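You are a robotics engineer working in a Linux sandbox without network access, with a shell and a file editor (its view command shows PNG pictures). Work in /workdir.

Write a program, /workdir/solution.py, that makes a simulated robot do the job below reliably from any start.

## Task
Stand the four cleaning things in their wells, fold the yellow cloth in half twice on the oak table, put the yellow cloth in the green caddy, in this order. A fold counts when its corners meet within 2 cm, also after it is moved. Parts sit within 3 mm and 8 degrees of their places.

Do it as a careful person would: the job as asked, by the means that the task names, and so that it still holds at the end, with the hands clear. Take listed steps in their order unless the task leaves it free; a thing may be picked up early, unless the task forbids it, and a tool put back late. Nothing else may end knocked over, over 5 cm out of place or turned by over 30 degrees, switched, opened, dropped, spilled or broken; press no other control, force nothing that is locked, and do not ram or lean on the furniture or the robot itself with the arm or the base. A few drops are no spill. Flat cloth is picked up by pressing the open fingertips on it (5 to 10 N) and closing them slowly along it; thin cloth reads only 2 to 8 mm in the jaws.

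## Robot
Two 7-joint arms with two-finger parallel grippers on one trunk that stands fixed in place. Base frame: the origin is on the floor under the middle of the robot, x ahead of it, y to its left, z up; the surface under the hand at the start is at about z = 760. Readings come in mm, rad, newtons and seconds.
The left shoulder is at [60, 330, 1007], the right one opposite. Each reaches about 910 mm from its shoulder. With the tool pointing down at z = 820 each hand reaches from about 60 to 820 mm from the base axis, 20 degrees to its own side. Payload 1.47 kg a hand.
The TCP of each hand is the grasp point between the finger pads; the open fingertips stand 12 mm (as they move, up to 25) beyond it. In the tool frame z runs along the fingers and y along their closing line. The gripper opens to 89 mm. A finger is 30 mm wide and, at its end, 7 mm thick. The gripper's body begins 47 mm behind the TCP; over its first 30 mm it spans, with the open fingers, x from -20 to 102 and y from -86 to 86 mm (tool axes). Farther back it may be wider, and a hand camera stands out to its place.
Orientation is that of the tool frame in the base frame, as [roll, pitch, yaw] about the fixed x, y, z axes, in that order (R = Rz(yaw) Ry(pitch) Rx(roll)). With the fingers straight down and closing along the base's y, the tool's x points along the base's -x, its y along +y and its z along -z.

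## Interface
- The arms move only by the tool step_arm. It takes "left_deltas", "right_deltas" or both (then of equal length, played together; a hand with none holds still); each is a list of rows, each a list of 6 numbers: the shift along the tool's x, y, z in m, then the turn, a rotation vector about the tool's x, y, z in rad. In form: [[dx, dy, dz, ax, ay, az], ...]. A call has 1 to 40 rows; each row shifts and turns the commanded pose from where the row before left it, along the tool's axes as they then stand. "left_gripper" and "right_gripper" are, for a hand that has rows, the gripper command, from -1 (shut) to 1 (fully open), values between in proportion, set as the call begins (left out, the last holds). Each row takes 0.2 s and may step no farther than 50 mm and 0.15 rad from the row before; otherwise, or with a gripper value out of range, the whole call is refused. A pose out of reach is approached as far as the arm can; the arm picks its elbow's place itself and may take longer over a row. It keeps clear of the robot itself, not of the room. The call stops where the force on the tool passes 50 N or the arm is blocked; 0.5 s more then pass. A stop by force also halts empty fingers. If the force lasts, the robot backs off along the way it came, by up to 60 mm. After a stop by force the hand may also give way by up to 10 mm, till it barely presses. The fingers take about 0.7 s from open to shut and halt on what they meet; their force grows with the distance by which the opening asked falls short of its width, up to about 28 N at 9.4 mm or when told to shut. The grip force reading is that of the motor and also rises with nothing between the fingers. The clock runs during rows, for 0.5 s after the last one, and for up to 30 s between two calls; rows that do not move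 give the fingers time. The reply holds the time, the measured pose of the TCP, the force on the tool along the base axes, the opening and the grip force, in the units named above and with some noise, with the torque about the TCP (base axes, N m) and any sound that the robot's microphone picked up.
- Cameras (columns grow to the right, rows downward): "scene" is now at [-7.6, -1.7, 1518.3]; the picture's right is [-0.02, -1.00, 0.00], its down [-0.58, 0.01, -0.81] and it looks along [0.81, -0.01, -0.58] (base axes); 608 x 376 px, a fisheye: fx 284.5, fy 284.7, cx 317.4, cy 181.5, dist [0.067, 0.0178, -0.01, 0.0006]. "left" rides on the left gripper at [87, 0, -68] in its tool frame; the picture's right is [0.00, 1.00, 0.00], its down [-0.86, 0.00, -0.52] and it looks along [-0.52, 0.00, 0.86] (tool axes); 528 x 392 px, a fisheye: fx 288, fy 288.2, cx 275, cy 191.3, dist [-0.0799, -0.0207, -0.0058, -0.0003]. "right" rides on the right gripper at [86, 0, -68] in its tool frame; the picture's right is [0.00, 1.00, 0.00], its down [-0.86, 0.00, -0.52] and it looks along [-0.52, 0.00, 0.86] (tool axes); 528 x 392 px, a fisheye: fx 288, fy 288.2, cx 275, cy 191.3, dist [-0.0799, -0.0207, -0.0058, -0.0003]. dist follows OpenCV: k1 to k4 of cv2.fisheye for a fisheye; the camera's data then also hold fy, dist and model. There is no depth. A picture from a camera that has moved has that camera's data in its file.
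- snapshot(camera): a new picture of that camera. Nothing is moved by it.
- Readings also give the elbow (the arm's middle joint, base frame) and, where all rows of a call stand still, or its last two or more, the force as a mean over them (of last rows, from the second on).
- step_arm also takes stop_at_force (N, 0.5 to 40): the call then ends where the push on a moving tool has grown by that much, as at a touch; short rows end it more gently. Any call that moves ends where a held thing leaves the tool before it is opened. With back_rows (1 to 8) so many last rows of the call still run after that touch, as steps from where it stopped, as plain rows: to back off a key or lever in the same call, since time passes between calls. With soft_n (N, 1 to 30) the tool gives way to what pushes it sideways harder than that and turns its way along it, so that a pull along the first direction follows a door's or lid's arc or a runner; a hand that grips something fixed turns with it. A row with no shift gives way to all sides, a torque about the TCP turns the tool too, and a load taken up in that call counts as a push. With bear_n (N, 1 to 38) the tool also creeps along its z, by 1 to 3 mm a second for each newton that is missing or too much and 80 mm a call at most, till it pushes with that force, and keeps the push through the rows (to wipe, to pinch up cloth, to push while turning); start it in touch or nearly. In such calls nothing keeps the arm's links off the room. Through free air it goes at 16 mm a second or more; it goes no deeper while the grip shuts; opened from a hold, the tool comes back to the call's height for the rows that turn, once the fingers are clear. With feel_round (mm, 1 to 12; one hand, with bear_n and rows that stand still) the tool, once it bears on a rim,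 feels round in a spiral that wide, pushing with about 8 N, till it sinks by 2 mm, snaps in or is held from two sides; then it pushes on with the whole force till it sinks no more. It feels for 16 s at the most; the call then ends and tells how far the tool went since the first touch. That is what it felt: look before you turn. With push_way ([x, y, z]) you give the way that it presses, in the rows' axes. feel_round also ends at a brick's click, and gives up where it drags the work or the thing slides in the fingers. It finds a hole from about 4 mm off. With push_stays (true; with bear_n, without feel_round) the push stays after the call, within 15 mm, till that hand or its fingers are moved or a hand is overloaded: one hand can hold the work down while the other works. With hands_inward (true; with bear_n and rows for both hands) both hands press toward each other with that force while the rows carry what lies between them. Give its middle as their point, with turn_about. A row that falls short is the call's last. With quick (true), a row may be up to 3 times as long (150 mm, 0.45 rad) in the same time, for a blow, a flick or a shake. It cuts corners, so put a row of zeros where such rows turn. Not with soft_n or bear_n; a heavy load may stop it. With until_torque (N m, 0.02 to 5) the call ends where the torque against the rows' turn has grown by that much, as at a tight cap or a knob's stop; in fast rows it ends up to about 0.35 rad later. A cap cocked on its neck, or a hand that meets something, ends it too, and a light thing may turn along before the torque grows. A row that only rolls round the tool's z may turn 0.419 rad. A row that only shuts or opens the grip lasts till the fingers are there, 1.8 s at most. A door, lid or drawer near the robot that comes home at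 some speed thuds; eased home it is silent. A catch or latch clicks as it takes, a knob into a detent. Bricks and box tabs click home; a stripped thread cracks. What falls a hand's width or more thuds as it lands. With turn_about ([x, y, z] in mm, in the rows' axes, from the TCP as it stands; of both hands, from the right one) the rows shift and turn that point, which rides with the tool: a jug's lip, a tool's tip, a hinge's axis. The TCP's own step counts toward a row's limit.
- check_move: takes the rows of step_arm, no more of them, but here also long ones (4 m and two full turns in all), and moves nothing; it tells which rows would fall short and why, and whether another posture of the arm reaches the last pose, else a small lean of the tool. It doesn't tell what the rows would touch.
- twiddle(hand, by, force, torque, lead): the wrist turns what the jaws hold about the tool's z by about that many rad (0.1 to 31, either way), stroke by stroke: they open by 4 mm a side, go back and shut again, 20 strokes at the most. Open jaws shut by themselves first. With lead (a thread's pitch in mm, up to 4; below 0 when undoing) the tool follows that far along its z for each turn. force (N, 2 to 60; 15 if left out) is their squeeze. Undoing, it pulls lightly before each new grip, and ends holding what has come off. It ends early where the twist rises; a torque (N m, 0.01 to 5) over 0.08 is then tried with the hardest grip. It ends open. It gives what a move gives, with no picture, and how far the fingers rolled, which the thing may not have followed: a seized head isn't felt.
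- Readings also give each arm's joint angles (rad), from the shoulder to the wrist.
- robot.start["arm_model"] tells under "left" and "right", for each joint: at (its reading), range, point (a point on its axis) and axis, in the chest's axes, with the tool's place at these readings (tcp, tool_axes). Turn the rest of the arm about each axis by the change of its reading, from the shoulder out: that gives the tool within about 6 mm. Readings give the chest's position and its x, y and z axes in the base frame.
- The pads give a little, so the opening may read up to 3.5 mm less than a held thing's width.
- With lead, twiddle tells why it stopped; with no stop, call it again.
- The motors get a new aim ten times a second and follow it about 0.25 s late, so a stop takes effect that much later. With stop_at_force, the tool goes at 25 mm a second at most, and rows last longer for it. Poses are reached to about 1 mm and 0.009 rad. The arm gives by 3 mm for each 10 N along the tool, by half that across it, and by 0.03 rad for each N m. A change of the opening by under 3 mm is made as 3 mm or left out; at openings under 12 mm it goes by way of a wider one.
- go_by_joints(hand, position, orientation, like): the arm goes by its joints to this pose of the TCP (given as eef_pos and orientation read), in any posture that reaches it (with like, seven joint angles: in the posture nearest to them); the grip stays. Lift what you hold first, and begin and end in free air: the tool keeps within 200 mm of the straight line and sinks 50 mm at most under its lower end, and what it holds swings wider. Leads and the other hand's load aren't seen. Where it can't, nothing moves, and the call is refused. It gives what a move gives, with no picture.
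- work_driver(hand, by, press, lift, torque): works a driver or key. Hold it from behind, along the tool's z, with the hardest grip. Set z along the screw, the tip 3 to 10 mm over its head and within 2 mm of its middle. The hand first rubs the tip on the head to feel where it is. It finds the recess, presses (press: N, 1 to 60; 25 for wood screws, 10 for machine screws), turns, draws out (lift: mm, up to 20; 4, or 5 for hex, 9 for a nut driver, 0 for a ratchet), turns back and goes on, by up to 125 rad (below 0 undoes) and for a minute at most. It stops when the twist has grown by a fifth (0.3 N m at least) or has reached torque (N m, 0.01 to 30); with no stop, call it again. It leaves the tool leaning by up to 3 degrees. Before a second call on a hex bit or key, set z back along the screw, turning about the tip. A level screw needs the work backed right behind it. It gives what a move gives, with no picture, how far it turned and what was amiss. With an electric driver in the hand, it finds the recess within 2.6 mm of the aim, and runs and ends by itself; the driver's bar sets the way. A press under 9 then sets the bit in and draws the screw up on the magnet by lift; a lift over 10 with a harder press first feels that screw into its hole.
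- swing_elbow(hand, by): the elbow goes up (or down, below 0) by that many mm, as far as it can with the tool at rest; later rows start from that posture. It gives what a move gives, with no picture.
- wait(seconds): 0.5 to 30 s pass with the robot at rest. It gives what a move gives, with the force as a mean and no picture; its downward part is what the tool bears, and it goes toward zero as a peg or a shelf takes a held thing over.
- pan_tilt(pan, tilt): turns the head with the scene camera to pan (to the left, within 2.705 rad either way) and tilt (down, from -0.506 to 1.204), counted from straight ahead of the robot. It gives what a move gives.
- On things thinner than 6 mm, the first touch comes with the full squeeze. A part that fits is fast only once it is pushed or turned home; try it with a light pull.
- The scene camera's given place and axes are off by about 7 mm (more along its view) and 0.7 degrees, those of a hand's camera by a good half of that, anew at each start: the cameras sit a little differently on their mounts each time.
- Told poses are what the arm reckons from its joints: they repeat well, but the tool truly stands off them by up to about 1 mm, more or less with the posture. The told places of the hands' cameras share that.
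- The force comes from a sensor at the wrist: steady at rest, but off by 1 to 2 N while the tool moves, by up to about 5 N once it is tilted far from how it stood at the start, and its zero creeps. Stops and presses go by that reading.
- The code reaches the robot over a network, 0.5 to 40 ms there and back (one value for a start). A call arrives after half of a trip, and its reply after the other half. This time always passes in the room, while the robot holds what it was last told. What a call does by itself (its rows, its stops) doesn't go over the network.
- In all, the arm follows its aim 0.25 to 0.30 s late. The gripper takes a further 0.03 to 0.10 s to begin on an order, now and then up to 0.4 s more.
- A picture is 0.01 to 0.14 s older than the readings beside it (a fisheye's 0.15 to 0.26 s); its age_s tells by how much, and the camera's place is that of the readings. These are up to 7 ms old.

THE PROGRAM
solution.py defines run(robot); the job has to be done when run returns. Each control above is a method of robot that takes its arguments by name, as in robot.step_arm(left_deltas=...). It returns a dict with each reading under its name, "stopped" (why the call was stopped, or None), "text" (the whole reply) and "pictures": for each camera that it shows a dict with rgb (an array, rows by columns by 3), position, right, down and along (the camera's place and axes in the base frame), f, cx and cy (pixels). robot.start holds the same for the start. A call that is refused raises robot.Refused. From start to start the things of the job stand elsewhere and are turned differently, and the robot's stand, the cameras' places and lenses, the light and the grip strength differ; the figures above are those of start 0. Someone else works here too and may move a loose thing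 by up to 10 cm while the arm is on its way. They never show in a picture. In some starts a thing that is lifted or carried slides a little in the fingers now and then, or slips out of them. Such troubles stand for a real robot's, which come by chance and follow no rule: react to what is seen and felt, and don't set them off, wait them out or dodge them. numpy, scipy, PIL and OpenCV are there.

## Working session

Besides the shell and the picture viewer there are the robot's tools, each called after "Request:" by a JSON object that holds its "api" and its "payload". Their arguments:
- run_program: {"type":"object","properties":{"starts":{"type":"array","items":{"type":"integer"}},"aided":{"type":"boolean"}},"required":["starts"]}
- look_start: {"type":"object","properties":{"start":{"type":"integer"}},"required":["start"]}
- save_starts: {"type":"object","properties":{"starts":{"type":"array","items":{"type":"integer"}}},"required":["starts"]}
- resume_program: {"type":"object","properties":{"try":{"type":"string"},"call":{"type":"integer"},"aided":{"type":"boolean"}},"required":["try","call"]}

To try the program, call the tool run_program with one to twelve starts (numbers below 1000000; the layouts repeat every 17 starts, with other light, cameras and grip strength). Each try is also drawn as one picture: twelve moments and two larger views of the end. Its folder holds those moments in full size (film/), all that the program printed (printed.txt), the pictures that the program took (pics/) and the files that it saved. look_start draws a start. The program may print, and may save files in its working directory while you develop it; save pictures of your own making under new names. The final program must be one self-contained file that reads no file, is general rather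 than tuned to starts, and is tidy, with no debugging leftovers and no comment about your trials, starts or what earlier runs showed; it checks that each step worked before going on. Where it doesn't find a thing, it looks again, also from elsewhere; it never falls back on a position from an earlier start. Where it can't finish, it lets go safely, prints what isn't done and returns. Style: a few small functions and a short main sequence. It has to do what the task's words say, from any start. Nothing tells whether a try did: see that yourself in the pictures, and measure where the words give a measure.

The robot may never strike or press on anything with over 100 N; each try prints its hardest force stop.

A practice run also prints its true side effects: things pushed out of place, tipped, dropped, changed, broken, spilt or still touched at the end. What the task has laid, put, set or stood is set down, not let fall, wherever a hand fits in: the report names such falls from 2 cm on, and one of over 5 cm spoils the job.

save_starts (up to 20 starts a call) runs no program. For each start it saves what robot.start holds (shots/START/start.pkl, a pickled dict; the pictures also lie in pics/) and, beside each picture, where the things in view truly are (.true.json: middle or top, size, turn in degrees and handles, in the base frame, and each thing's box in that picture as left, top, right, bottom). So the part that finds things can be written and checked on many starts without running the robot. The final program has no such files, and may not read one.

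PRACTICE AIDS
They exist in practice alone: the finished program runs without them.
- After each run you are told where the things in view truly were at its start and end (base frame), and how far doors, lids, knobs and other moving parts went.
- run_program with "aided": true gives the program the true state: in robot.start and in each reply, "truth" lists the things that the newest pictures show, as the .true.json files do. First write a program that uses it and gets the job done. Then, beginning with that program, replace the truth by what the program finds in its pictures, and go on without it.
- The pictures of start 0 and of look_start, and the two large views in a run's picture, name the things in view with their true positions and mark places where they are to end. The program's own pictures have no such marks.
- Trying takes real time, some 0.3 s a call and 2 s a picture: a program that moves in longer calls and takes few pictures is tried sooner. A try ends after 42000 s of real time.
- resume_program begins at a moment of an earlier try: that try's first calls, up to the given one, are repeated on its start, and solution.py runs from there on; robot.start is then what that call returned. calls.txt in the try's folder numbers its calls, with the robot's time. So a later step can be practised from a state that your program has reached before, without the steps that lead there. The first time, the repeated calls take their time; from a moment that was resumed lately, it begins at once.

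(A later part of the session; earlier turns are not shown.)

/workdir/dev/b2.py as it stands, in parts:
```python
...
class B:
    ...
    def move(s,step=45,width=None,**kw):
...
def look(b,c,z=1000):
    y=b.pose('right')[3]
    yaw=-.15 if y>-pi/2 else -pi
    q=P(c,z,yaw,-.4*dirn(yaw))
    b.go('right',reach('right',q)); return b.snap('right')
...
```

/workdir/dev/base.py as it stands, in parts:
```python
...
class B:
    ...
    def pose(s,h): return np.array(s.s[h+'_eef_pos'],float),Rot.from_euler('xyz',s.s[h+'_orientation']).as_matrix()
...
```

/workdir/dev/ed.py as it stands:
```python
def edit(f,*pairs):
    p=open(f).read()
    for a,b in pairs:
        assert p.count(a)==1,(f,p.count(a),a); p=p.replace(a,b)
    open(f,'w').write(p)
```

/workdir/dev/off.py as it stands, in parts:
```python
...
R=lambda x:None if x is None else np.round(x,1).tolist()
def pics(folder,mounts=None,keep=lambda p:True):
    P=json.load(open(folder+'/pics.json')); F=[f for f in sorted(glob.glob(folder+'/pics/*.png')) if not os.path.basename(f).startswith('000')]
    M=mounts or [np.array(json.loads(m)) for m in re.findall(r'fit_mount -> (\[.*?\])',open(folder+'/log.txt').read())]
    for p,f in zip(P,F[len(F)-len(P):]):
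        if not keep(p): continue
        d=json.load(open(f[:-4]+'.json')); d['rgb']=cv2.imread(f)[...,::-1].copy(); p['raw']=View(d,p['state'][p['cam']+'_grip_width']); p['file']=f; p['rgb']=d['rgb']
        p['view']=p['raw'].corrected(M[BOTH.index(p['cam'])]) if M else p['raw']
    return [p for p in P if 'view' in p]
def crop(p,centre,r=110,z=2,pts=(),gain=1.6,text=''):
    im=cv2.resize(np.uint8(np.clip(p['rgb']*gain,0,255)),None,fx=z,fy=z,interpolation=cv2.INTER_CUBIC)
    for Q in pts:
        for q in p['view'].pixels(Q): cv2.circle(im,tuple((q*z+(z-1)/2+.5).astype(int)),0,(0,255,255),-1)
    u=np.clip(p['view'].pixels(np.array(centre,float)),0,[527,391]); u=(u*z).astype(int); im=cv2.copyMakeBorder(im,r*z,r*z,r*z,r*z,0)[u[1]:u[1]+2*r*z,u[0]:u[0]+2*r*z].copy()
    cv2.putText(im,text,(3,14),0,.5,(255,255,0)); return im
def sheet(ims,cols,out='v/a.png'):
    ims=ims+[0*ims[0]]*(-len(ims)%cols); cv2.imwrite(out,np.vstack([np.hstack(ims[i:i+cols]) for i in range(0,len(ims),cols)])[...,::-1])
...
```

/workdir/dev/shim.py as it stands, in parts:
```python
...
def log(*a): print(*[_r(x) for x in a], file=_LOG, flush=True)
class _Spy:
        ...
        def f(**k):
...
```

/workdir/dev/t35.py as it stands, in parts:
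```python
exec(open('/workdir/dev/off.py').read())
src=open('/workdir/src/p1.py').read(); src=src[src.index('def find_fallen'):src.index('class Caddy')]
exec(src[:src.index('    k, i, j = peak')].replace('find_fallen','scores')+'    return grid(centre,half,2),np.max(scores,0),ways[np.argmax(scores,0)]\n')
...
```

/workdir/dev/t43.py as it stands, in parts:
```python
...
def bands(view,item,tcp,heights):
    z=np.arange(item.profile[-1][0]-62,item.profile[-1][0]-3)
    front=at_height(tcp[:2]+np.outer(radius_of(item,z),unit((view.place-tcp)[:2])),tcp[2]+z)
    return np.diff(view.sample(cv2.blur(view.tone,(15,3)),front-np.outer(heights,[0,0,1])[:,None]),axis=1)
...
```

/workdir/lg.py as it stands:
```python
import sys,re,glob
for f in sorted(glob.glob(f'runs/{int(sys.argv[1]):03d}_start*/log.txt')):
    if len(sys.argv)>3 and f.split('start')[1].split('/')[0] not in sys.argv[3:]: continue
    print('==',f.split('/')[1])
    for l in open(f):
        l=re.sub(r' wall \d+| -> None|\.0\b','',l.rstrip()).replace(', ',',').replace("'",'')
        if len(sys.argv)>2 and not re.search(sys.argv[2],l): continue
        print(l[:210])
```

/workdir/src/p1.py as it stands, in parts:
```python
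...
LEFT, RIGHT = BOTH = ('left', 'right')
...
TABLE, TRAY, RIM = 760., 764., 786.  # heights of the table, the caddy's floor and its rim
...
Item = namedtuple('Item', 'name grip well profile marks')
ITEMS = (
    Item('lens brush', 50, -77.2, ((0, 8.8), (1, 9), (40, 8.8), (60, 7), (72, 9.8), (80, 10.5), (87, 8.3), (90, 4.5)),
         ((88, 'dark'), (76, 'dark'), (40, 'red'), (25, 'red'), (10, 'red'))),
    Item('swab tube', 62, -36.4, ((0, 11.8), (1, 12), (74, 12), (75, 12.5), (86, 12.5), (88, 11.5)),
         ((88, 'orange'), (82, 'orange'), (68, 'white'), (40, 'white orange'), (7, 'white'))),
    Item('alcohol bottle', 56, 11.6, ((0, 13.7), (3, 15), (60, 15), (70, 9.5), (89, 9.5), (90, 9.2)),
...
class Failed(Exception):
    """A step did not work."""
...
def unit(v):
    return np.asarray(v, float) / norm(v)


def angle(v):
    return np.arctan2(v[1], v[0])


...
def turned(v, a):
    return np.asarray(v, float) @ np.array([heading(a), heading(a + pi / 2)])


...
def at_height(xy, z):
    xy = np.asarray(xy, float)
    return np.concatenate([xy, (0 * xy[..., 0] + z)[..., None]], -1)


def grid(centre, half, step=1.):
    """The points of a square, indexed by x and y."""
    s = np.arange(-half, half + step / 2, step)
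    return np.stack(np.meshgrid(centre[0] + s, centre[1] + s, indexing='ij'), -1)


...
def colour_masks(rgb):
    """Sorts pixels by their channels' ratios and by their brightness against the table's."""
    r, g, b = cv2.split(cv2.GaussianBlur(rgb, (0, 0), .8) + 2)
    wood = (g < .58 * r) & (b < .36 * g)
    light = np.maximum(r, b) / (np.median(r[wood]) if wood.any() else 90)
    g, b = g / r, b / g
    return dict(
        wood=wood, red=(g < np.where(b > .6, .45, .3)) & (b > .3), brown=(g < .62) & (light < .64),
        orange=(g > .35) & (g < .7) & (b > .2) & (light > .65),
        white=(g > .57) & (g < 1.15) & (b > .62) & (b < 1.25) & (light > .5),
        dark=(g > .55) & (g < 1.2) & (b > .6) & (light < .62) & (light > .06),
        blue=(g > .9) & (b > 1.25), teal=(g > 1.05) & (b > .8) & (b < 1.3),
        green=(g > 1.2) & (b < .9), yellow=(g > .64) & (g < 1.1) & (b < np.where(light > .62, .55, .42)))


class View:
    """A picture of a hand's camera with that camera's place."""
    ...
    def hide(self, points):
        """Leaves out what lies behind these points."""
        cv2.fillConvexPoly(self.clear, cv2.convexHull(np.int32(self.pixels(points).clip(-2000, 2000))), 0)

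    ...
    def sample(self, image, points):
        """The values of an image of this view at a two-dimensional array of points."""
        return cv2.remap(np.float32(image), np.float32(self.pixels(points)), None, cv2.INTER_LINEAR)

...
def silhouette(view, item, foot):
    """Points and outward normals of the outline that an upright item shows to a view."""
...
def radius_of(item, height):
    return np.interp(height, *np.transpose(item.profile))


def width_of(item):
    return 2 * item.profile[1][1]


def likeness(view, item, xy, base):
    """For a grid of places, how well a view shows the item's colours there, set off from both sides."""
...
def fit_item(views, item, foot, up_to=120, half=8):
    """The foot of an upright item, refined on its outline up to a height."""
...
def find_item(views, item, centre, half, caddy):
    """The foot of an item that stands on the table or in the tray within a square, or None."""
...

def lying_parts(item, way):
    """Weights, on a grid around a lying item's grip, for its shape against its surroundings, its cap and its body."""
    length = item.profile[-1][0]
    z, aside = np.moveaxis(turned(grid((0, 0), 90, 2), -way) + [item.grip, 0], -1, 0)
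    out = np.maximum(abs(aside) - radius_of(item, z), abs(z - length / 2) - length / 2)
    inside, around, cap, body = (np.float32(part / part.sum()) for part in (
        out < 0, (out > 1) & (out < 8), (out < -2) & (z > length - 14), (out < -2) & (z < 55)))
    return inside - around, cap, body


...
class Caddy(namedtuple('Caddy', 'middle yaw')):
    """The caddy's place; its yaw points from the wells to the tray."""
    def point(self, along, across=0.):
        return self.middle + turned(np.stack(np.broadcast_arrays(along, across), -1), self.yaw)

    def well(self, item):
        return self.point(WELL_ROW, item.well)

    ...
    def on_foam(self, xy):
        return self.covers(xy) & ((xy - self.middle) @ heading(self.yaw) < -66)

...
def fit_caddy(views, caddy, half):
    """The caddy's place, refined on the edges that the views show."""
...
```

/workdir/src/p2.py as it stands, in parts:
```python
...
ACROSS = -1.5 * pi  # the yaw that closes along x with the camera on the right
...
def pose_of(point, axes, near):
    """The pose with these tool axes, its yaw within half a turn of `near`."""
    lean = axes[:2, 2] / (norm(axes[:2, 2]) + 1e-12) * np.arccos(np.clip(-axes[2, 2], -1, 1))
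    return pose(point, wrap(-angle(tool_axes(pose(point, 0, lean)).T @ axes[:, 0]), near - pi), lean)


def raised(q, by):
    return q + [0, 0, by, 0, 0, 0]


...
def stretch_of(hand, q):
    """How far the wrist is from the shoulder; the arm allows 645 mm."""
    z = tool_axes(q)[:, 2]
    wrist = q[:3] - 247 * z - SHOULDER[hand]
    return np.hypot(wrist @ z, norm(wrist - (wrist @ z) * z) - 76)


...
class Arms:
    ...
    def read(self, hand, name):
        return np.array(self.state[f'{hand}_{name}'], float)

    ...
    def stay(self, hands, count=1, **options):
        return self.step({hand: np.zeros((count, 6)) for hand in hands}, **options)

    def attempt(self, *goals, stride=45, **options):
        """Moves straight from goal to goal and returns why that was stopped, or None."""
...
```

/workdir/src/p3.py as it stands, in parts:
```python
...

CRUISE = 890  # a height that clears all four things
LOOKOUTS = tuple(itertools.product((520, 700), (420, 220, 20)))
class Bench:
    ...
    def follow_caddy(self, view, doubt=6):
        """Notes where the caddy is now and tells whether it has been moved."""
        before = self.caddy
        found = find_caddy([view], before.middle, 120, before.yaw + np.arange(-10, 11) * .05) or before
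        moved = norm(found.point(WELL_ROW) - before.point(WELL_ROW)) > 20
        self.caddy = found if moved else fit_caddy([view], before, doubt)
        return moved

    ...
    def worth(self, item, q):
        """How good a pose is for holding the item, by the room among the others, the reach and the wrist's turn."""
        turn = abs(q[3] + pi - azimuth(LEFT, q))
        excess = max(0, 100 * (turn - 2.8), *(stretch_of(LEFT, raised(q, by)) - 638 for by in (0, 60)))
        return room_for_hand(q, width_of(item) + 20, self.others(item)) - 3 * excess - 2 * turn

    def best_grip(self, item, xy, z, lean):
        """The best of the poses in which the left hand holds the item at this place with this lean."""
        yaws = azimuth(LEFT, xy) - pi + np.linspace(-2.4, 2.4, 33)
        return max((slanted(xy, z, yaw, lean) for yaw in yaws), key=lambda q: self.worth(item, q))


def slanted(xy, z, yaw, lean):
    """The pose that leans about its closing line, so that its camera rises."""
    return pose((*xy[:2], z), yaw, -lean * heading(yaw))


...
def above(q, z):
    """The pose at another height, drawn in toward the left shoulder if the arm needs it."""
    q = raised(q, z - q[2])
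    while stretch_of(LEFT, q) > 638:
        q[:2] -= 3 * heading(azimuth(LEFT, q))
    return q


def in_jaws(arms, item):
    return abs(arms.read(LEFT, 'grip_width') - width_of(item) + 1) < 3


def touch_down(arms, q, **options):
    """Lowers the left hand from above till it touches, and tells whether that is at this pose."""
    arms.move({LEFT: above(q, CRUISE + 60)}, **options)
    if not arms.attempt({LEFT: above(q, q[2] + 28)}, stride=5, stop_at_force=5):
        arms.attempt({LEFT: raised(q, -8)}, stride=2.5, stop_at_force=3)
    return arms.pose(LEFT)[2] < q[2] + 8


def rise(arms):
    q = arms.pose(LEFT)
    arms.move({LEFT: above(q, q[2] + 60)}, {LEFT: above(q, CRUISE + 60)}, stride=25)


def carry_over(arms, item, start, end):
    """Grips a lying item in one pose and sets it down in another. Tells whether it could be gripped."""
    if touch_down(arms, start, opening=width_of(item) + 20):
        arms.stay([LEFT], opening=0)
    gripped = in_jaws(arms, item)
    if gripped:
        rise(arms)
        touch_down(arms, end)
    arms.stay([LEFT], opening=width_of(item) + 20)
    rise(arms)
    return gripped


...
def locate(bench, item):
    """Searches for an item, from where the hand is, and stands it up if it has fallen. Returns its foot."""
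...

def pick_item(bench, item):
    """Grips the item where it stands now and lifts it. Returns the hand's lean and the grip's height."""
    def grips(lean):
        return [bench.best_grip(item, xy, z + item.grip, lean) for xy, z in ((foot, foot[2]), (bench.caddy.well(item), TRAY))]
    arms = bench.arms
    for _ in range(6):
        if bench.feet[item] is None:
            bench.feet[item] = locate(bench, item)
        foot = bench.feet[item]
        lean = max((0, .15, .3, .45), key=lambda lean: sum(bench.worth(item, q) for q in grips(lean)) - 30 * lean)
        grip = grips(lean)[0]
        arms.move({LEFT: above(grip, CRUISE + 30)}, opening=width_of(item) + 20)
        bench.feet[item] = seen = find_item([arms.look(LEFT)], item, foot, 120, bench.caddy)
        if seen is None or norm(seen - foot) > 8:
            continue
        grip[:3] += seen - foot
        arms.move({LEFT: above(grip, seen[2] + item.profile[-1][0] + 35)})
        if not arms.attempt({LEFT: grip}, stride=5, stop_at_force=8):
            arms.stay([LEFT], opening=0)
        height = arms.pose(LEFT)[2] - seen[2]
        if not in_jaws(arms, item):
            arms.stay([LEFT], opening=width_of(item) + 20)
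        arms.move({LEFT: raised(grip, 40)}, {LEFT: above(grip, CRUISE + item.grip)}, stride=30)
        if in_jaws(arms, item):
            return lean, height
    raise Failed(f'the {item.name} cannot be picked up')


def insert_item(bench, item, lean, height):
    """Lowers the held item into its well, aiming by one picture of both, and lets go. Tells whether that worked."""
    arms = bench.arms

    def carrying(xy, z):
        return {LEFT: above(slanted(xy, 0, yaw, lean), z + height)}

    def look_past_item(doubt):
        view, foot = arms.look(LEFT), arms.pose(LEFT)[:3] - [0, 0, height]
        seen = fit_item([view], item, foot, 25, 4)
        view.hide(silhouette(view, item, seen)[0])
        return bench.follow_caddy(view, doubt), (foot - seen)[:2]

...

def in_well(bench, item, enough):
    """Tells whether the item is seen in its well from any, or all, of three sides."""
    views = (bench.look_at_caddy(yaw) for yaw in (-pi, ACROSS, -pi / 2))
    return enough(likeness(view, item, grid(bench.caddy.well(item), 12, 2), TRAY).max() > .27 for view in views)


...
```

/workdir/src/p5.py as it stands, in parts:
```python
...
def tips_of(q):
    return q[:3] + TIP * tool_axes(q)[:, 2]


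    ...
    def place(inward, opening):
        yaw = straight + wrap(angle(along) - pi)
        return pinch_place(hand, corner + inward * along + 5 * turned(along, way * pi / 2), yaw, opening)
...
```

View /workdir/v/a.png

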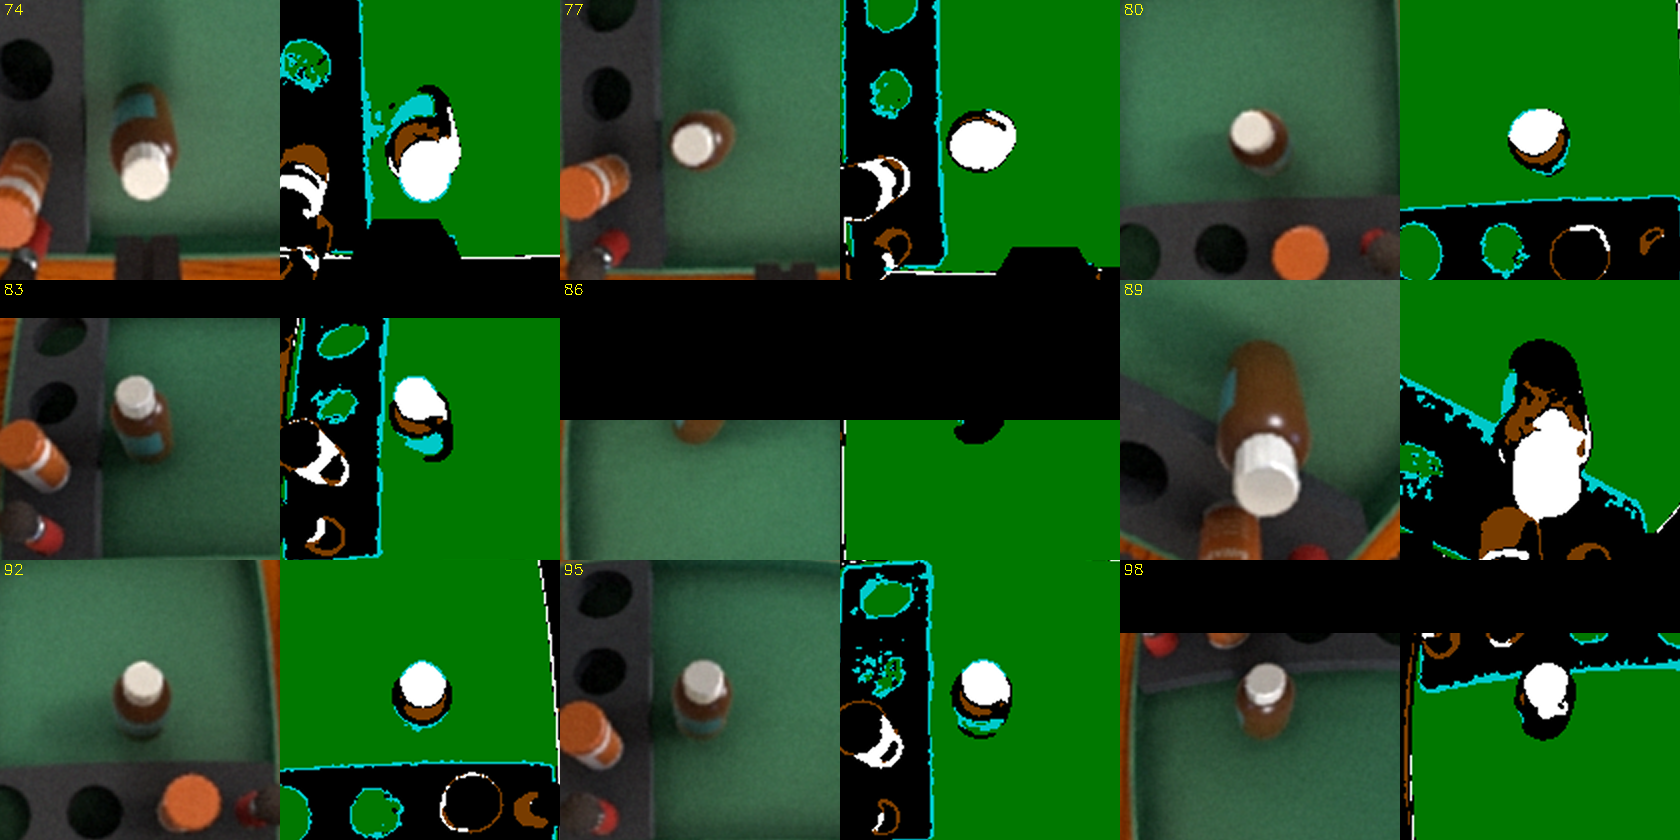

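```bash
cd /workdir; cat > dev/t45.py <<'E'
exec(open('/workdir/dev/off.py').read())
it=ITEMS[2]
def vals(v,pts):
    r,g,b=cv2.split(cv2.GaussianBlur(v.rgb,(0,0),.8)+2); light=np.maximum(r,b)/np.median(r[v.masks['wood']])
    return np.stack([v.sample(x,pts[None])[0] for x in (g/r,b/g,light)],1)
for d in sorted(glob.glob('runs/05[2-5]_start*')):
    def keep(p):
        t=p['truth'].get(it.name); 
        if not t or 'survey' in p['where'] or p['cam']!='left' or t['tilt']>3 or t['centre'][2]!=809: return False
        c=p['truth']['green caddy']; cad=Caddy(np.array(c['centre'][:2],float),np.radians(c['yaw'])); return not cad.on_foam(np.array(t['centre'][:2],float))
    for p in pics(d,keep=keep)[:7]:
        v=p['view']; f=np.array(p['truth'][it.name]['centre'][:2],float); tw=unit(v.place[:2]-f)
        if norm(v.place[:2]-f)<50: continue
        print(d[5:],p['call'],p['where'][-1],np.round(vals(v,np.array([[*(f+15*tw),764+z] for z in (55,30,6)])),2).tolist(),likeness(v,it,grid(f,10,2),TRAY).max().round(2))
E
python dev/t45.py
```

```text
052_start1 136 look_down [[0.8100000023841858, 0.5600000023841858, 0.3100000023841858], [1.0700000524520874, 0.5099999904632568, 0.27000001072883606], [1.399999976158142, 0.5899999737739563, 0.2199999988079071]] 0.32
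052_start1 139 look_down [[0.9300000071525574, 0.6600000262260437, 0.3199999928474426], [1.1799999475479126, 0.699999988079071, 0.2199999988079071], [1.350000023841858, 0.5400000214576721, 0.17000000178813934]] 0.43
052_start1 142 look_down [[0.5699999928474426, 0.3199999928474426, 0.27000001072883606], [0.7699999809265137, 0.36000001430511475, 0.20000000298023224], [1.5199999809265137, 0.49000000953674316, 0.07999999821186066]] 0.34
052_start1 145 look_down [[1.159999966621399, 0.949999988079071, 0.3400000035762787], [1.7599999904632568, 1.0499999523162842, 0.5], [1.3799999952316284, 0.6499999761581421, 0.2199999988079071]] 0.47
052_start1 148 look_down [[0.800000011920929, 0.5199999809265137, 0.36000001430511475], [1.1200000047683716, 0.550000011920929, 0.30000001192092896], [1.5199999809265137, 0.6299999952316284, 0.33000001311302185]] 0.33
052_start1 151 pick_item [[1.850000023841858, 0.8799999952316284, 0.44999998807907104], [1.9800000190734863, 0.9100000262260437, 0.4300000071525574], [0.9700000286102295, 0.46000000834465027, 0.20000000298023224]] 0.52
052_start5 197 look_down [[1.2400000095367432, 0.9700000286102295, 0.5400000214576721], [1.3300000429153442, 0.9700000286102295, 0.5299999713897705], [1.2999999523162842, 0.7400000095367432, 0.3100000023841858]] 0.52
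052_start5 203 pick_item [[2.0299999713897705, 0.8700000047683716, 0.3799999952316284], [1.8600000143051147, 0.8999999761581421, 0.3499999940395355], [1.1399999856948853, 0.5699999928474426, 0.20000000298023224]] 0.55
053_start7 309 look_down [[0.7200000286102295, 0.5899999737739563, 0.3799999952316284], [0.9700000286102295, 0.5, 0.30000001192092896], [1.3600000143051147, 0.6200000047683716, 0.2800000011920929]] 0.41
053_start7 312 look_down [[0.8600000143051147, 0.6700000166893005, 0.3400000035762787], [0.9800000190734863, 0.6700000166893005, 0.27000001072883606], [1.2999999523162842, 0.6299999952316284, 0.23999999463558197]] 0.36
053_start7 315 look_down [[0.0, 0.0, 0.0], [0.0, 0.0, 0.0], [1.2000000476837158, 0.5600000023841858, 0.20000000298023224]] 0.0
053_start7 318 pick_item [[1.5399999618530273, 0.8600000143051147, 0.41999998688697815], [1.9700000286102295, 0.9200000166893005, 0.46000000834465027], [0.9200000166893005, 0.4300000071525574, 0.20000000298023224]] 0.46
054_start4 388 look_down [[0.7099999785423279, 0.5, 0.36000001430511475], [0.9100000262260437, 0.47999998927116394, 0.2800000011920929], [1.3600000143051147, 0.5199999809265137, 0.2199999988079071]] 0.37
054_start4 391 look_down [[1.5399999618530273, 0.9800000190734863, 0.4399999976158142], [1.440000057220459, 0.8600000143051147, 0.3199999928474426], [1.4600000381469727, 0.6200000047683716, 0.2199999988079071]] 0.4
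054_start4 394 look_down [[1.0800000429153442, 0.8700000047683716, 0.550000011920929], [1.5199999809265137, 0.9700000286102295, 0.7300000190734863], [1.0499999523162842, 0.6200000047683716, 0.38999998569488525]] 0.45
054_start4 397 look_down [[0.7300000190734863, 0.550000011920929, 0.36000001430511475], [0.9599999785423279, 0.4699999988079071, 0.2800000011920929], [1.340000033378601, 0.5699999928474426, 0.25999999046325684]] 0.36
054_start4 400 look_down [[1.5499999523162842, 0.9800000190734863, 0.47999998927116394], [1.4800000190734863, 0.9300000071525574, 0.38999998569488525], [1.3899999856948853, 0.6700000166893005, 0.2199999988079071]] 0.5
054_start4 403 look_down [[1.2000000476837158, 0.8999999761581421, 0.5899999737739563], [1.4600000381469727, 0.9700000286102295, 0.699999988079071], [1.0299999713897705, 0.6200000047683716, 0.41999998688697815]] 0.46
054_start4 406 pick_item [[1.5800000429153442, 0.8999999761581421, 0.49000000953674316], [2.0, 0.9300000071525574, 0.5099999904632568], [0.7200000286102295, 0.4099999964237213, 0.2800000011920929]] 0.59
055_start115 74 look_past_item [[1.1299999952316284, 0.8299999833106995, 0.3199999928474426], [1.9299999475479126, 0.949999988079071, 0.4000000059604645], [1.2599999904632568, 0.5600000023841858, 0.1599999964237213]] 0.53
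055_start115 80 look_down [[0.9700000286102295, 0.800000011920929, 0.3799999952316284], [1.159999966621399, 0.8399999737739563, 0.36000001430511475], [1.2999999523162842, 0.7200000286102295, 0.27000001072883606]] 0.57
055_start115 83 look_down [[1.4500000476837158, 0.949999988079071, 0.3799999952316284], [1.6399999856948853, 0.9700000286102295, 0.3499999940395355], [1.2000000476837158, 0.6000000238418579, 0.1899999976158142]] 0.48
055_start115 86 look_down [[0.07999999821186066, 0.05000000074505806, 0.05999999865889549], [0.6800000071525574, 0.47999998927116394, 0.4399999976158142], [1.0499999523162842, 0.6000000238418579, 0.3400000035762787]] 0.0
055_start115 89 pick_item [[0.6100000143051147, 0.41999998688697815, 0.5199999809265137], [0.6499999761581421, 0.4300000071525574, 0.47999998927116394], [0.7799999713897705, 0.5099999904632568, 0.4000000059604645]] 0.39
055_start115 92 look_down [[0.949999988079071, 0.8100000023841858, 0.30000001192092896], [1.2899999618530273, 0.8500000238418579, 0.23000000417232513], [1.409999966621399, 0.6399999856948853, 0.1599999964237213]] 0.47
```

```bash
cd /workdir; python - <<'E'
exec(open('dev/ed.py').read())
edit('src/p1.py',
("brown=(g < .62) & (light < .64),\n        orange=(g > .35) & (g < .7) & (b > .2) & (light > .65),","orange=(g > .35) & (g < .7) & (b > .2) & (light > .65),\n        brown=(g < np.where(b < .6, 1.1, .62)) & (light < .64),"),
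("Item('lens brush', 50,","Item('lens brush', 53,"),
('''def lying_parts(item, way):''','''def colour_bands(view, item, tcp, heights):
    """How the colour changes along the held item, for each of the heights at which it may be gripped."""
    z = item.profile[-1][0] - np.arange(4, 62)
    front = at_height(tcp[:2] + np.outer(radius_of(item, z), unit((view.place - tcp)[:2])), tcp[2] + z)
    return np.diff(view.sample(cv2.blur(view.tone, (15, 3)), front - np.outer(heights, [0, 0, 1])[:, None]), axis=1)


def held_foot(view, item, tcp, bands):
    """The foot of the held item, which may have slid in the jaws since it showed these bands."""
    heights = item.grip + np.arange(-8, 42, .5)
    height = heights[(bands * colour_bands(view, item, tcp, heights)).sum((1, 2)).argmax()]
    return fit_item([view], item, tcp - [0, 0, height], 25, 4)


def lying_parts(item, way):'''))
E
cat > dev/t46.py <<'E'
exec(open('/workdir/dev/off.py').read())
import pickle
O=pickle.load(open('dev/held.pkl','rb'))
def load(o):
    d=json.load(open(o['file'][:-4]+'.json')); d['rgb']=cv2.imread(o['file'])[...,::-1].copy(); v=View(d,o['w']); v.place,v.axes=o['place'],o['axes']; return v
E=[[] for _ in range(4)]; seen=set()
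for o in O:
    k=o['item']; it=ITEMS[k]
    if o['tf'][2]>850: continue
    v=load(o); foot=np.array([*o['q'][:2],o['tf'][2]]); cad=Caddy(np.array(o['cad'][0],float),o['cad'][1]); yaw=angle(o['q']-v.place)
    S=[fit_item([v],it,foot,u,h) for u,h in((25,4),(25,1.6),(12,4),(120,4))]; v.hide(silhouette(v,it,S[0])[0]); f=fit_caddy([v],cad,2); we=f.well(it)-cad.well(it)
    E[k].append([turned(we-(s-o['tf'])[:2],-yaw) for s in S+[foot]])
for k in range(4):
    e=np.array(E[k]); print(ITEMS[k].name,len(e))
    for j,n in enumerate(('25,4','25,1.6','12,4','all','none')): print('   ',n,'mean',R(e[:,j].mean(0)),'sd',R(e[:,j].std(0)),'max',R(abs(e[:,j]).max(0)))
E
python dev/t46.py
```

```text
lens brush 34
    25,4 mean [-0.3, 0.4] sd [0.8, 0.7] max [1.9, 1.6]
    25,1.6 mean [-0.3, 0.4] sd [0.8, 0.7] max [1.9, 1.6]
    12,4 mean [-0.4, 0.4] sd [0.8, 0.7] max [2.1, 1.7]
    all mean [-0.3, 0.4] sd [1.6, 0.7] max [8.1, 1.6]
    none mean [0.1, 0.9] sd [1.3, 0.9] max [4.1, 2.1]
swab tube 23
    25,4 mean [-0.1, 0.2] sd [1.0, 0.4] max [2.0, 1.0]
    25,1.6 mean [-0.1, 0.2] sd [1.0, 0.4] max [2.0, 1.0]
    12,4 mean [-0.2, 0.2] sd [1.0, 0.4] max [2.0, 1.1]
    all mean [-0.2, 0.2] sd [1.0, 0.5] max [2.2, 1.0]
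    none mean [-0.3, 0.6] sd [1.0, 0.7] max [2.1, 1.9]
alcohol bottle 24
    25,4 mean [-1.9, 0.2] sd [2.5, 0.7] max [6.1, 1.6]
    25,1.6 mean [-1.3, 0.4] sd [2.0, 0.8] max [5.1, 2.1]
    12,4 mean [-1.9, 0.5] sd [2.6, 1.4] max [6.3, 3.4]
    all mean [-1.7, 0.4] sd [2.5, 0.9] max [5.2, 3.2]
    none mean [-0.1, 1.1] sd [1.2, 1.1] max [2.3, 2.8]
screen spray 16
    25,4 mean [-0.5, 0.3] sd [0.7, 1.0] max [1.7, 1.9]
    25,1.6 mean [-0.5, 0.3] sd [0.7, 1.0] max [1.7, 1.9]
    12,4 mean [-0.5, 0.3] sd [0.7, 1.0] max [1.7, 1.9]
    all mean [-0.4, 0.2] sd [0.7, 0.9] max [1.5, 1.5]
    none mean [-0.3, 1.0] sd [1.0, 1.3] max [2.2, 3.0]
```

```bash
cd /workdir; cat > dev/t47.py <<'E'
exec(open('/workdir/dev/t46.py').read().split('E=[[]')[0])
E=[[] for _ in range(4)]
for a,o in zip(O,O[1:]):
    k=o['item']; it=ITEMS[k]
    if o['tf'][2]>850 or a['d']!=o['d'] or o['call']-a['call']!=3 or (o['d']=='055_start112' and o['call']>90): continue
    va,v=load(a),load(o); foot=np.array([*o['q'][:2],o['tf'][2]]); fa=np.array([*a['q'][:2],a['tf'][2]]); cad=Caddy(np.array(o['cad'][0],float),o['cad'][1]); yaw=angle(o['q']-v.place)
    hi=foot+fit_item([va],it,fa,25,4)-fa; lo=fit_item([v],it,foot,25,4); both=fit_item([v],it,hi,25,0); S=[lo,hi,both,(hi+both)/2]
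    v.hide(silhouette(v,it,S[1])[0]); f=fit_caddy([v],cad,2); we=f.well(it)-cad.well(it)
    E[k].append([turned(we-(s-o['tf'])[:2],-yaw) for s in S])
for k in range(4):
    e=np.array(E[k]); print(ITEMS[k].name,len(e))
    for j,n in enumerate(('lo','hi','hi+refine','mean')): print('   ',n,'mean',R(e[:,j].mean(0)),'sd',R(e[:,j].std(0)),'max',R(abs(e[:,j]).max(0)))
E
python dev/t47.py
```

```text
lens brush 34
    lo mean [-0.3, 0.4] sd [0.8, 0.7] max [1.9, 1.6]
    hi mean [-0.4, 0.4] sd [0.8, 0.7] max [2.2, 1.7]
    hi+refine mean [-0.3, 0.4] sd [0.8, 0.7] max [1.9, 1.6]
    mean mean [-0.4, 0.4] sd [0.8, 0.7] max [2.1, 1.6]
swab tube 23
    lo mean [-0.1, 0.2] sd [1.0, 0.4] max [2.0, 1.0]
    hi mean [-0.1, 0.1] sd [1.0, 0.6] max [2.5, 1.2]
    hi+refine mean [-0.1, 0.2] sd [1.0, 0.4] max [2.0, 1.0]
    mean mean [-0.1, 0.2] sd [0.9, 0.5] max [2.3, 1.1]
alcohol bottle 17
    lo mean [-0.6, 0.2] sd [1.8, 0.8] max [4.5, 1.6]
    hi mean [0.5, 0.4] sd [1.1, 0.6] max [2.1, 1.3]
    hi+refine mean [0.2, 0.4] sd [1.0, 0.6] max [2.0, 1.6]
    mean mean [0.3, 0.4] sd [1.0, 0.6] max [1.8, 1.2]
screen spray 16
    lo mean [-0.5, 0.3] sd [0.7, 0.9] max [1.7, 1.9]
    hi mean [-0.7, 0.3] sd [0.9, 1.1] max [2.5, 2.3]
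    hi+refine mean [-0.5, 0.3] sd [0.7, 0.9] max [1.7, 1.9]
    mean mean [-0.6, 0.3] sd [0.8, 1.0] max [2.1, 2.1]
```

```bash
cd /workdir; python - <<'E'
exec(open('dev/ed.py').read())
edit('src/p1.py',
('''def held_foot(view, item, tcp, bands):
    """The foot of the held item, which may have slid in the jaws since it showed these bands."""
    heights = item.grip + np.arange(-8, 42, .5)
    height = heights[(bands * colour_bands(view, item, tcp, heights)).sum((1, 2)).argmax()]
    return fit_item([view], item, tcp - [0, 0, height], 25, 4)
''','''def grip_height(view, item, tcp, bands):
    """The height at which the item is held now; it may have slid in the jaws since it showed these bands."""
    heights = item.grip + np.arange(-8, 42, .5)
    return heights[(bands * colour_bands(view, item, tcp, heights)).sum((1, 2)).argmax()]
'''))
p=open('src/p3.py').read()
a,b=p.index('def pick_item'),p.index('def in_well')
p=p[:a]+'''def pick_item(bench, item):
    """Grips the item where it stands now and lifts it. Returns the hand's lean and the item's colour bands."""
    def grips(lean):
        return [bench.best_grip(item, xy, z + item.grip, lean) for xy, z in ((foot, foot[2]), (bench.caddy.well(item), TRAY))]
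    arms = bench.arms
    for _ in range(6):
        if bench.feet[item] is None:
            bench.feet[item] = locate(bench, item)
        foot = bench.feet[item]
        lean = max((0, .15, .3, .45), key=lambda lean: sum(bench.worth(item, q) for q in grips(lean)) - 30 * lean)
        grip = grips(lean)[0]
        arms.move({LEFT: above(grip, CRUISE)}, opening=width_of(item) + 20)
        bench.feet[item] = seen = find_item([arms.look(LEFT)], item, foot, 120, bench.caddy)
        if seen is None or norm(seen - foot) > 8:
            continue
        grip[:3] += seen - foot
        arms.move({LEFT: above(grip, seen[2] + item.profile[-1][0] + 35)})
        if close_on(arms, item, not arms.attempt({LEFT: grip}, stride=5, stop_at_force=8)):
            view, tcp = arms.look(LEFT), arms.pose(LEFT)[:3]
            arms.move({LEFT: raised(grip, 40)}, {LEFT: above(grip, CRUISE + item.grip)}, stride=30)
            if holds_item(arms):
                return lean, colour_bands(view, item, tcp, [tcp[2] - seen[2]])
    raise Failed(f'the {item.name} cannot be picked up')


def insert_item(bench, item, lean, bands):
    """Lowers the held item into its well, aiming by one picture of both, and lets go. Tells whether that worked."""
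    arms, hang = bench.arms, np.array([0, 0, item.grip])

    def carrying(xy, z):
        return {LEFT: above(slanted(xy[:2] + hang[:2], 0, yaw, lean), z + hang[2])}

    def look_past_item(doubt):
        view, tcp = arms.look(LEFT), arms.pose(LEFT)[:3]
        foot = fit_item([view], item, tcp - [*hang[:2], grip_height(view, item, tcp, bands)], 25, doubt - 2)
        view.hide(silhouette(view, item, foot)[0])
        return bench.follow_caddy(view, doubt), tcp - foot

    for miss in ((0, 0), (0, 0), (1, 0), (0, -1), (-1, 0), (0, 1), (0, 0), (2, 0), (-2, 0)):
        yaw = bench.best_grip(item, bench.caddy.well(item), TRAY + item.grip, lean)[3]
        arms.move(carrying(bench.caddy.point(-40), CRUISE))
        hang = look_past_item(6)[1]
        if not holds_item(arms):
            return False
        arms.attempt(*(carrying(bench.caddy.well(item), z) for z in (CRUISE, RIM + 14)), stride=30)
        moved, hang = look_past_item(2)
        aim = bench.caddy.well(item) + turned(miss, yaw)
        if holds_item(arms) and not moved and norm(arms.pose(LEFT)[:2] - aim) < 30:
            arms.attempt(carrying(aim, RIM + 8), carrying(aim, TRAY - 5), stride=2.5, stop_at_force=4)
            if arms.pose(LEFT)[2] < TRAY + hang[2] + 6:
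                arms.stay([LEFT], opening=width_of(item) + 14)
                rise(arms)
                return True
        arms.move(carrying(arms.pose(LEFT), CRUISE))
    arms.move(carrying(bench.feet[item], CRUISE))
    raise Failed(f'the {item.name} does not go into its well')


'''+p[b:]
open('src/p3.py','w').write(p)
edit('src/p3.py',
('CRUISE = 890  # a height that clears all four things','CRUISE = 920  # a height that clears all four things with room to spare'),
('''def in_jaws(arms, item):
    return abs(arms.read(LEFT, 'grip_width') - width_of(item) + 1) < 3
''','''def holds_item(arms):
    return arms.read(LEFT, 'grip_width') > 10
'''),
('above(q, CRUISE + 60)}, **options)','above(q, CRUISE + 30)}, **options)'),
('''{LEFT: above(q, CRUISE + 60)}, stride=25)
''','''{LEFT: above(q, CRUISE + 30)}, stride=25)


def close_on(arms, item, arrived):
    """Shuts the jaws if the hand has arrived, and tells whether the item is between them; if not, withdraws."""
    if arrived:
        arms.stay([LEFT], opening=0)
        if abs(arms.read(LEFT, 'grip_width') - width_of(item) + 1) < 3:
            return True
        arms.stay([LEFT], opening=width_of(item) + 20)
    rise(arms)
    return False
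'''),
('''    if touch_down(arms, start, opening=width_of(item) + 20):
        arms.stay([LEFT], opening=0)
    gripped = in_jaws(arms, item)
    if gripped:
        rise(arms)
        touch_down(arms, end)
    arms.stay([LEFT], opening=width_of(item) + 20)
    rise(arms)
    return gripped
''','''    if not close_on(arms, item, touch_down(arms, start, opening=width_of(item) + 20)):
        return False
    rise(arms)
    touch_down(arms, end)
    arms.stay([LEFT], opening=width_of(item) + 20)
    rise(arms)
    return True
'''))
E
grep -n CRUISE src/p[456].py; python lg.py 55 'lane|legs|pinch|spread|flatten' 114 | cut -c1-190;  python dev/offs.py 55
```

```text
src/p6.py:19:        inward = max(max(0, bench.edge + 40 - q[0]) * (q[2] > CRUISE) for q in poses.values())
== 055_start114
cloth_lane -> -330.3 c 111 t 171.4
pinch -> True T [[512,-212,762],[490,-283,761],[533,-409,764],[605,-222,761]] gaps [94,133,74,200] max 200 0.26 w 2.4 0 c 139 t 210.4
pinch -> True T [[513,-214,761],[490,-283,761],[527,-390,761],[597,-229,765]] gaps [85,113,73,176] max 177 0.26 w 2.4 2.9 c 149 t 226.6
spread T [[429,-167,761],[426,-460,762],[678,-471,761],[708,-189,761]] gaps [280,252,293,284] max 393 0.92 c 165 t 249.1
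pinch -> True T [[477,-161,761],[455,-452,762],[654,-469,761],[689,-182,761]] gaps [213,200,292,289] max 357 0.73 w 4 3.5 c 174 t 267.7
   legs [96.3,114.7] aim [144.7,144.2] act [144.3,143.6]
pinch_middles -> False T [[477,-161,761],[455,-452,762],[654,-469,761],[689,-182,761]] gaps [213,200,292,289] max 357 0.73 c 176 t 268.8
flatten T [[424,-165,762],[425,-454,762],[667,-463,761],[713,-180,761]] gaps [289,242,289,287] max 398 0.91 c 195 t 297.4
pinch -> True T [[474,-158,761],[454,-450,762],[655,-464,761],[682,-175,761]] gaps [209,201,293,290] max 357 0.74 w 4 4 c 204 t 315
   legs [95.1,115.4] aim [145.8,144.5] act [145.1,144.5]
pinch_middles -> False T [[474,-158,761],[454,-450,762],[655,-464,761],[682,-175,761]] gaps [209,201,293,290] max 357 0.74 c 206 t 316
flatten T [[424,-164,762],[425,-454,762],[659,-461,761],[711,-177,761]] gaps [287,234,290,289] max 398 0.92 c 225 t 344.1
pinch -> True T [[465,-158,762],[454,-451,762],[659,-465,761],[683,-174,762]] gaps [219,205,293,292] max 363 0.75 w 3.5 4.4 c 234 t 363.4
   legs [102.3,116.3] aim [144.3,145.8] act [143.5,145.4]
pinch_middles -> False T [[465,-158,762],[454,-451,762],[659,-465,761],[683,-174,762]] gaps [219,205,293,292] max 363 0.75 c 236 t 364.4
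flatten T [[425,-164,762],[426,-452,762],[660,-461,761],[709,-177,761]] gaps [284,234,288,288] max 395 0.93 c 256 t 392.4
pinch -> True T [[471,-158,761],[455,-448,762],[663,-464,761],[684,-174,761]] gaps [214,209,290,291] max 361 0.73 w 4 4 c 267 t 412.5
   legs [98.8,115.9] aim [144.5,145.8] act [144.9,144.9]
pinch_middles -> False T [[471,-158,761],[455,-448,762],[663,-464,761],[684,-174,761]] gaps [214,209,290,291] max 361 0.73 c 269 t 413.5
flatten T [[424,-165,762],[425,-453,762],[664,-461,761],[714,-177,762]] gaps [290,239,288,288] max 400 0.94 c 289 t 444.5
pinch -> True T [[471,-158,761],[455,-447,762],[665,-464,761],[684,-173,761]] gaps [214,211,289,292] max 362 0.74 w 3.5 4 c 299 t 464
   legs [97.7,115.3] aim [145.3,146.1] act [144.7,145.4]
pinch_middles -> False T [[471,-158,761],[455,-447,762],[665,-464,761],[684,-173,761]] gaps [214,211,289,292] max 362 0.74 c 301 t 465
flatten T [[424,-165,762],[425,-455,762],[674,-462,761],[710,-176,761]] gaps [286,249,290,288] max 399 0.94 c 320 t 494.5
XX fold_once Failed(its middle cannot be pinched) line [1087] l[470.1,129.9,1000.5] F[0.5,-0.1,-0.6] w0 r[450.9,-438.3,842.5] F[0,0.3,0.1] w0 T [[424,-165,762],[425,-455,762],[674,-462,761],
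start legs(L,R)    w       | f1: 3-0    2-1  | fold2 rel 1: 2 / 3 / 0   | stack edge rel 1 (same frame) w | final rel 1  max
103 1x[117.3, 115.1] 4.5 3.1 |   3  -3    9  -9|   7  10    6   6    3   4|   7  10    6   6    2   5|4.5|  14   7   13   5   15   0 max 17
104 1x[118.9, 115.4] 3.6 3.2 |   3  -3    5  -6|   5   7    8   4    6   2|   5   8    9   6    5   6|4.0 4.4|  10   4   11   7    9   6 max 14
107 0x                       |
109 1x[117.3, 113.8] 3.5 3.5 |   3  -2    6  -5|   5   7    4   4    1   2|   4   6    4   5   -0   5|4.5|  10   4   10   5    1   4 max 13
110 1x[116.2, 116.4] 3.6 3.3 |   3  -4    5  -8|   6   7   -1   7   -7  -2|   5   7   -2   7   -7   1|4.5|  11   4   13  -2   13  -8 max 16
111 0x                       |
112 0x                       |
113 5x[119.0, 114.2] 3.5 2.3 |   2  -2    2  -4|   3   3    1   4    0   1|   3   4    1   4   -1   4|4.3|   3   5    7   3    7   3 max 12
114 5x[97.7, 115.3]  3.5 4.0 |
115 0x                       |
116 1x[117.1, 115.1] 4.0 3.1 |   2  -2    5  -8|   6   6    8   3    7   0|   6   6    8   3    7   1|4.4|   9   2    5   6    6   4 max 9
118 1x[116.5, 114.9] 3.6 3.2 |   4  -2    5  -6|   4   6    3  10    0   7|   5   7    3  11   -0   8|4.4|  14   2   17  -1    9  -1 max 18
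```

```bash
cd /workdir; cat > dev/t48.py <<'E'
import glob,re,json,sys,numpy as np
for r in sys.argv[1:]:
  for d in sorted(glob.glob(f'runs/{int(r):03d}_start*')):
    L=open(d+'/log.txt').read(); s=int(d.split('start')[1]); lane=re.findall(r'cloth_lane -> (\S+)',L)
    M=re.findall(r'pinch -> (\w+) .*? w (\S+) (\S+) c.*\n   legs (\[.*?\]) aim (\[.*?\]) act (\[.*?\])',L)
    if not M: continue
    o=json.loads(re.findall(r'\nspread -> None T (\[\[.*?\]\])',L)[0]); dist=np.hypot(o[0][0]+146-60,o[0][1]-9-330)
    print(f'{s:3} L{s%17:<2} d{dist:.0f} side{o[3][0]-o[0][0]},{o[2][0]-o[1][0]}',' | '.join('%.0f/%.0f w%s/%s a%.0f/%.0f'%(*json.loads(m[3]),m[1],m[2],*json.loads(m[5])) for m in M))
E
python dev/t48.py 43 50 51 55
```

```text
 86 L1  d650 side296,235 117/115 w4.4/3.2 a147/145 | 117/116 w4.0/4.0 a147/144
 87 L2  d700 side283,238 117/114 w3.6/3.2 a145/146 | 117/116 w4.0/3.2 a146/146
 89 L4  d566 side250,231 117/116 w2.7/3.1 a145/146 | 117/114 w3.1/4.1 a145/144
 91 L6  d617 side264,235 117/116 w3.5/3.5 a147/146 | 116/116 w4.1/4.1 a145/147
 92 L7  d668 side293,233 118/115 w4.4/3.7 a146/146 | 117/117 w3.7/4.1 a146/146
 93 L8  d681 side291,281 117/114 w4.5/4.5 a144/145 | 118/115 w4.0/4.0 a146/146
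 95 L10 d637 side283,233 117/115 w4.0/4.0 a145/144 | 117/116 w3.6/4.0 a146/145
 96 L11 d641 side291,236 114/116 w3.6/2.3 a147/147 | 116/115 w4.0/3.2 a147/145
 97 L12 d721 side284,235 115/115 w3.6/3.2 a146/145 | 98/115 w3.6/4.0 a145/145 | 101/117 w4.4/3.2 a146/147 | 98/116 w3.6/3.6 a144/146 | 116/116 w3.6/4.4 a146/146
 98 L13 d663 side280,231 118/114 w3.6/3.2 a147/147 | 118/115 w4.1/4.1 a147/148
 99 L14 d671 side285,241 117/113 w4.0/3.3 a143/141 | 118/115 w3.5/4.0 a142/140 | 118/116 w4.0/3.3 a142/140 | 118/114 w3.5/4.0 a143/141
103 L1  d650 side293,230 117/115 w4.5/3.1 a147/145
104 L2  d701 side291,243 119/115 w3.6/3.2 a146/145
109 L7  d669 side288,236 117/114 w3.5/3.5 a146/146
110 L8  d682 side292,288 116/116 w3.6/3.3 a145/146
113 L11 d640 side294,240 119/113 w3.5/2.3 a147/145 | 118/114 w3.5/2.7 a145/145 | 119/115 w3.5/2.7 a147/145 | 118/114 w3.9/2.7 a146/143 | 119/114 w3.5/2.3 a146/146
114 L12 d722 side279,252 96/115 w4.0/3.5 a144/144 | 95/115 w4.0/4.0 a145/144 | 102/116 w3.5/4.4 a144/145 | 99/116 w4.0/4.0 a145/145 | 98/115 w3.5/4.0 a145/145
116 L14 d682 side293,233 117/115 w4.0/3.1 a147/147
118 L16 d643 side280,243 116/115 w3.6/3.2 a146/146
```

```bash
cd /workdir; cat > dev/t49.py <<'E'
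exec(open('/workdir/dev/off.py').read())
ims=[]
for s in (114,104,113):
  d=f'runs/055_start{s}'
  for p in pics(d,keep=lambda p:'leg' in p['where']):
    h=p['cam']; st=p['state']; q=pose_of(np.array(st[h+'_eef_pos']),Rotation.from_euler('xyz',st[h+'_orientation']).as_matrix(),ACROSS)
    print(s,p['call'],h,np.round(q,3).tolist(),round(stretch_of(h,q)),st[h+'_contact_force'],st[h+'_grip_width'],st[h+'_joint angles'][3])
    if s!=113 or h=='right': ims.append(crop(p,tips_of(q),130,1,text=f"{s} c{p['call']} {h}",gain=1.4))
sheet(ims,6)
E
python dev/t49.py
```

```text
114 176 left [573.2, -190.4, 792.2, -4.723, -0.009, -0.094] 641 [0.6, -0.6, 0.2] 4.0 0.705
114 206 left [569.2, -189.7, 792.4, -4.711, 0.001, -0.082] 638 [0.4, -0.2, -0.1] 4.0 0.757
114 236 left [567.9, -185.5, 791.4, -4.702, -0.01, -0.059] 640 [0.3, -1.0, 0.3] 3.5 0.724
114 269 left [570.0, -183.4, 791.1, -4.701, -0.001, -0.06] 638 [0.4, -0.3, -0.7] 4.0 0.747
114 301 left [569.0, -184.3, 792.3, -4.708, -0.008, -0.059] 639 [0.3, -0.1, -0.4] 3.5 0.723
104 186 left [573.1, -153.1, 790.1, -4.729, -0.013, 0.0] 632 [0.3, -0.3, -0.1] 3.6 0.843
104 188 right [568.6, -431.1, 793.4, -4.73, -0.007, -0.005] 445 [0.3, 0.1, 0.3] 3.2 1.958
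113 306 left [570.2, -79.5, 791.8, -4.716, -0.011, -0.007] 580 [0.2, -0.4, 0.1] 3.5 1.314
113 308 right [570.5, -358.6, 792.2, -4.709, -0.013, 0.003] 440 [0.7, 0.4, -0.3] 2.3 2.033
```

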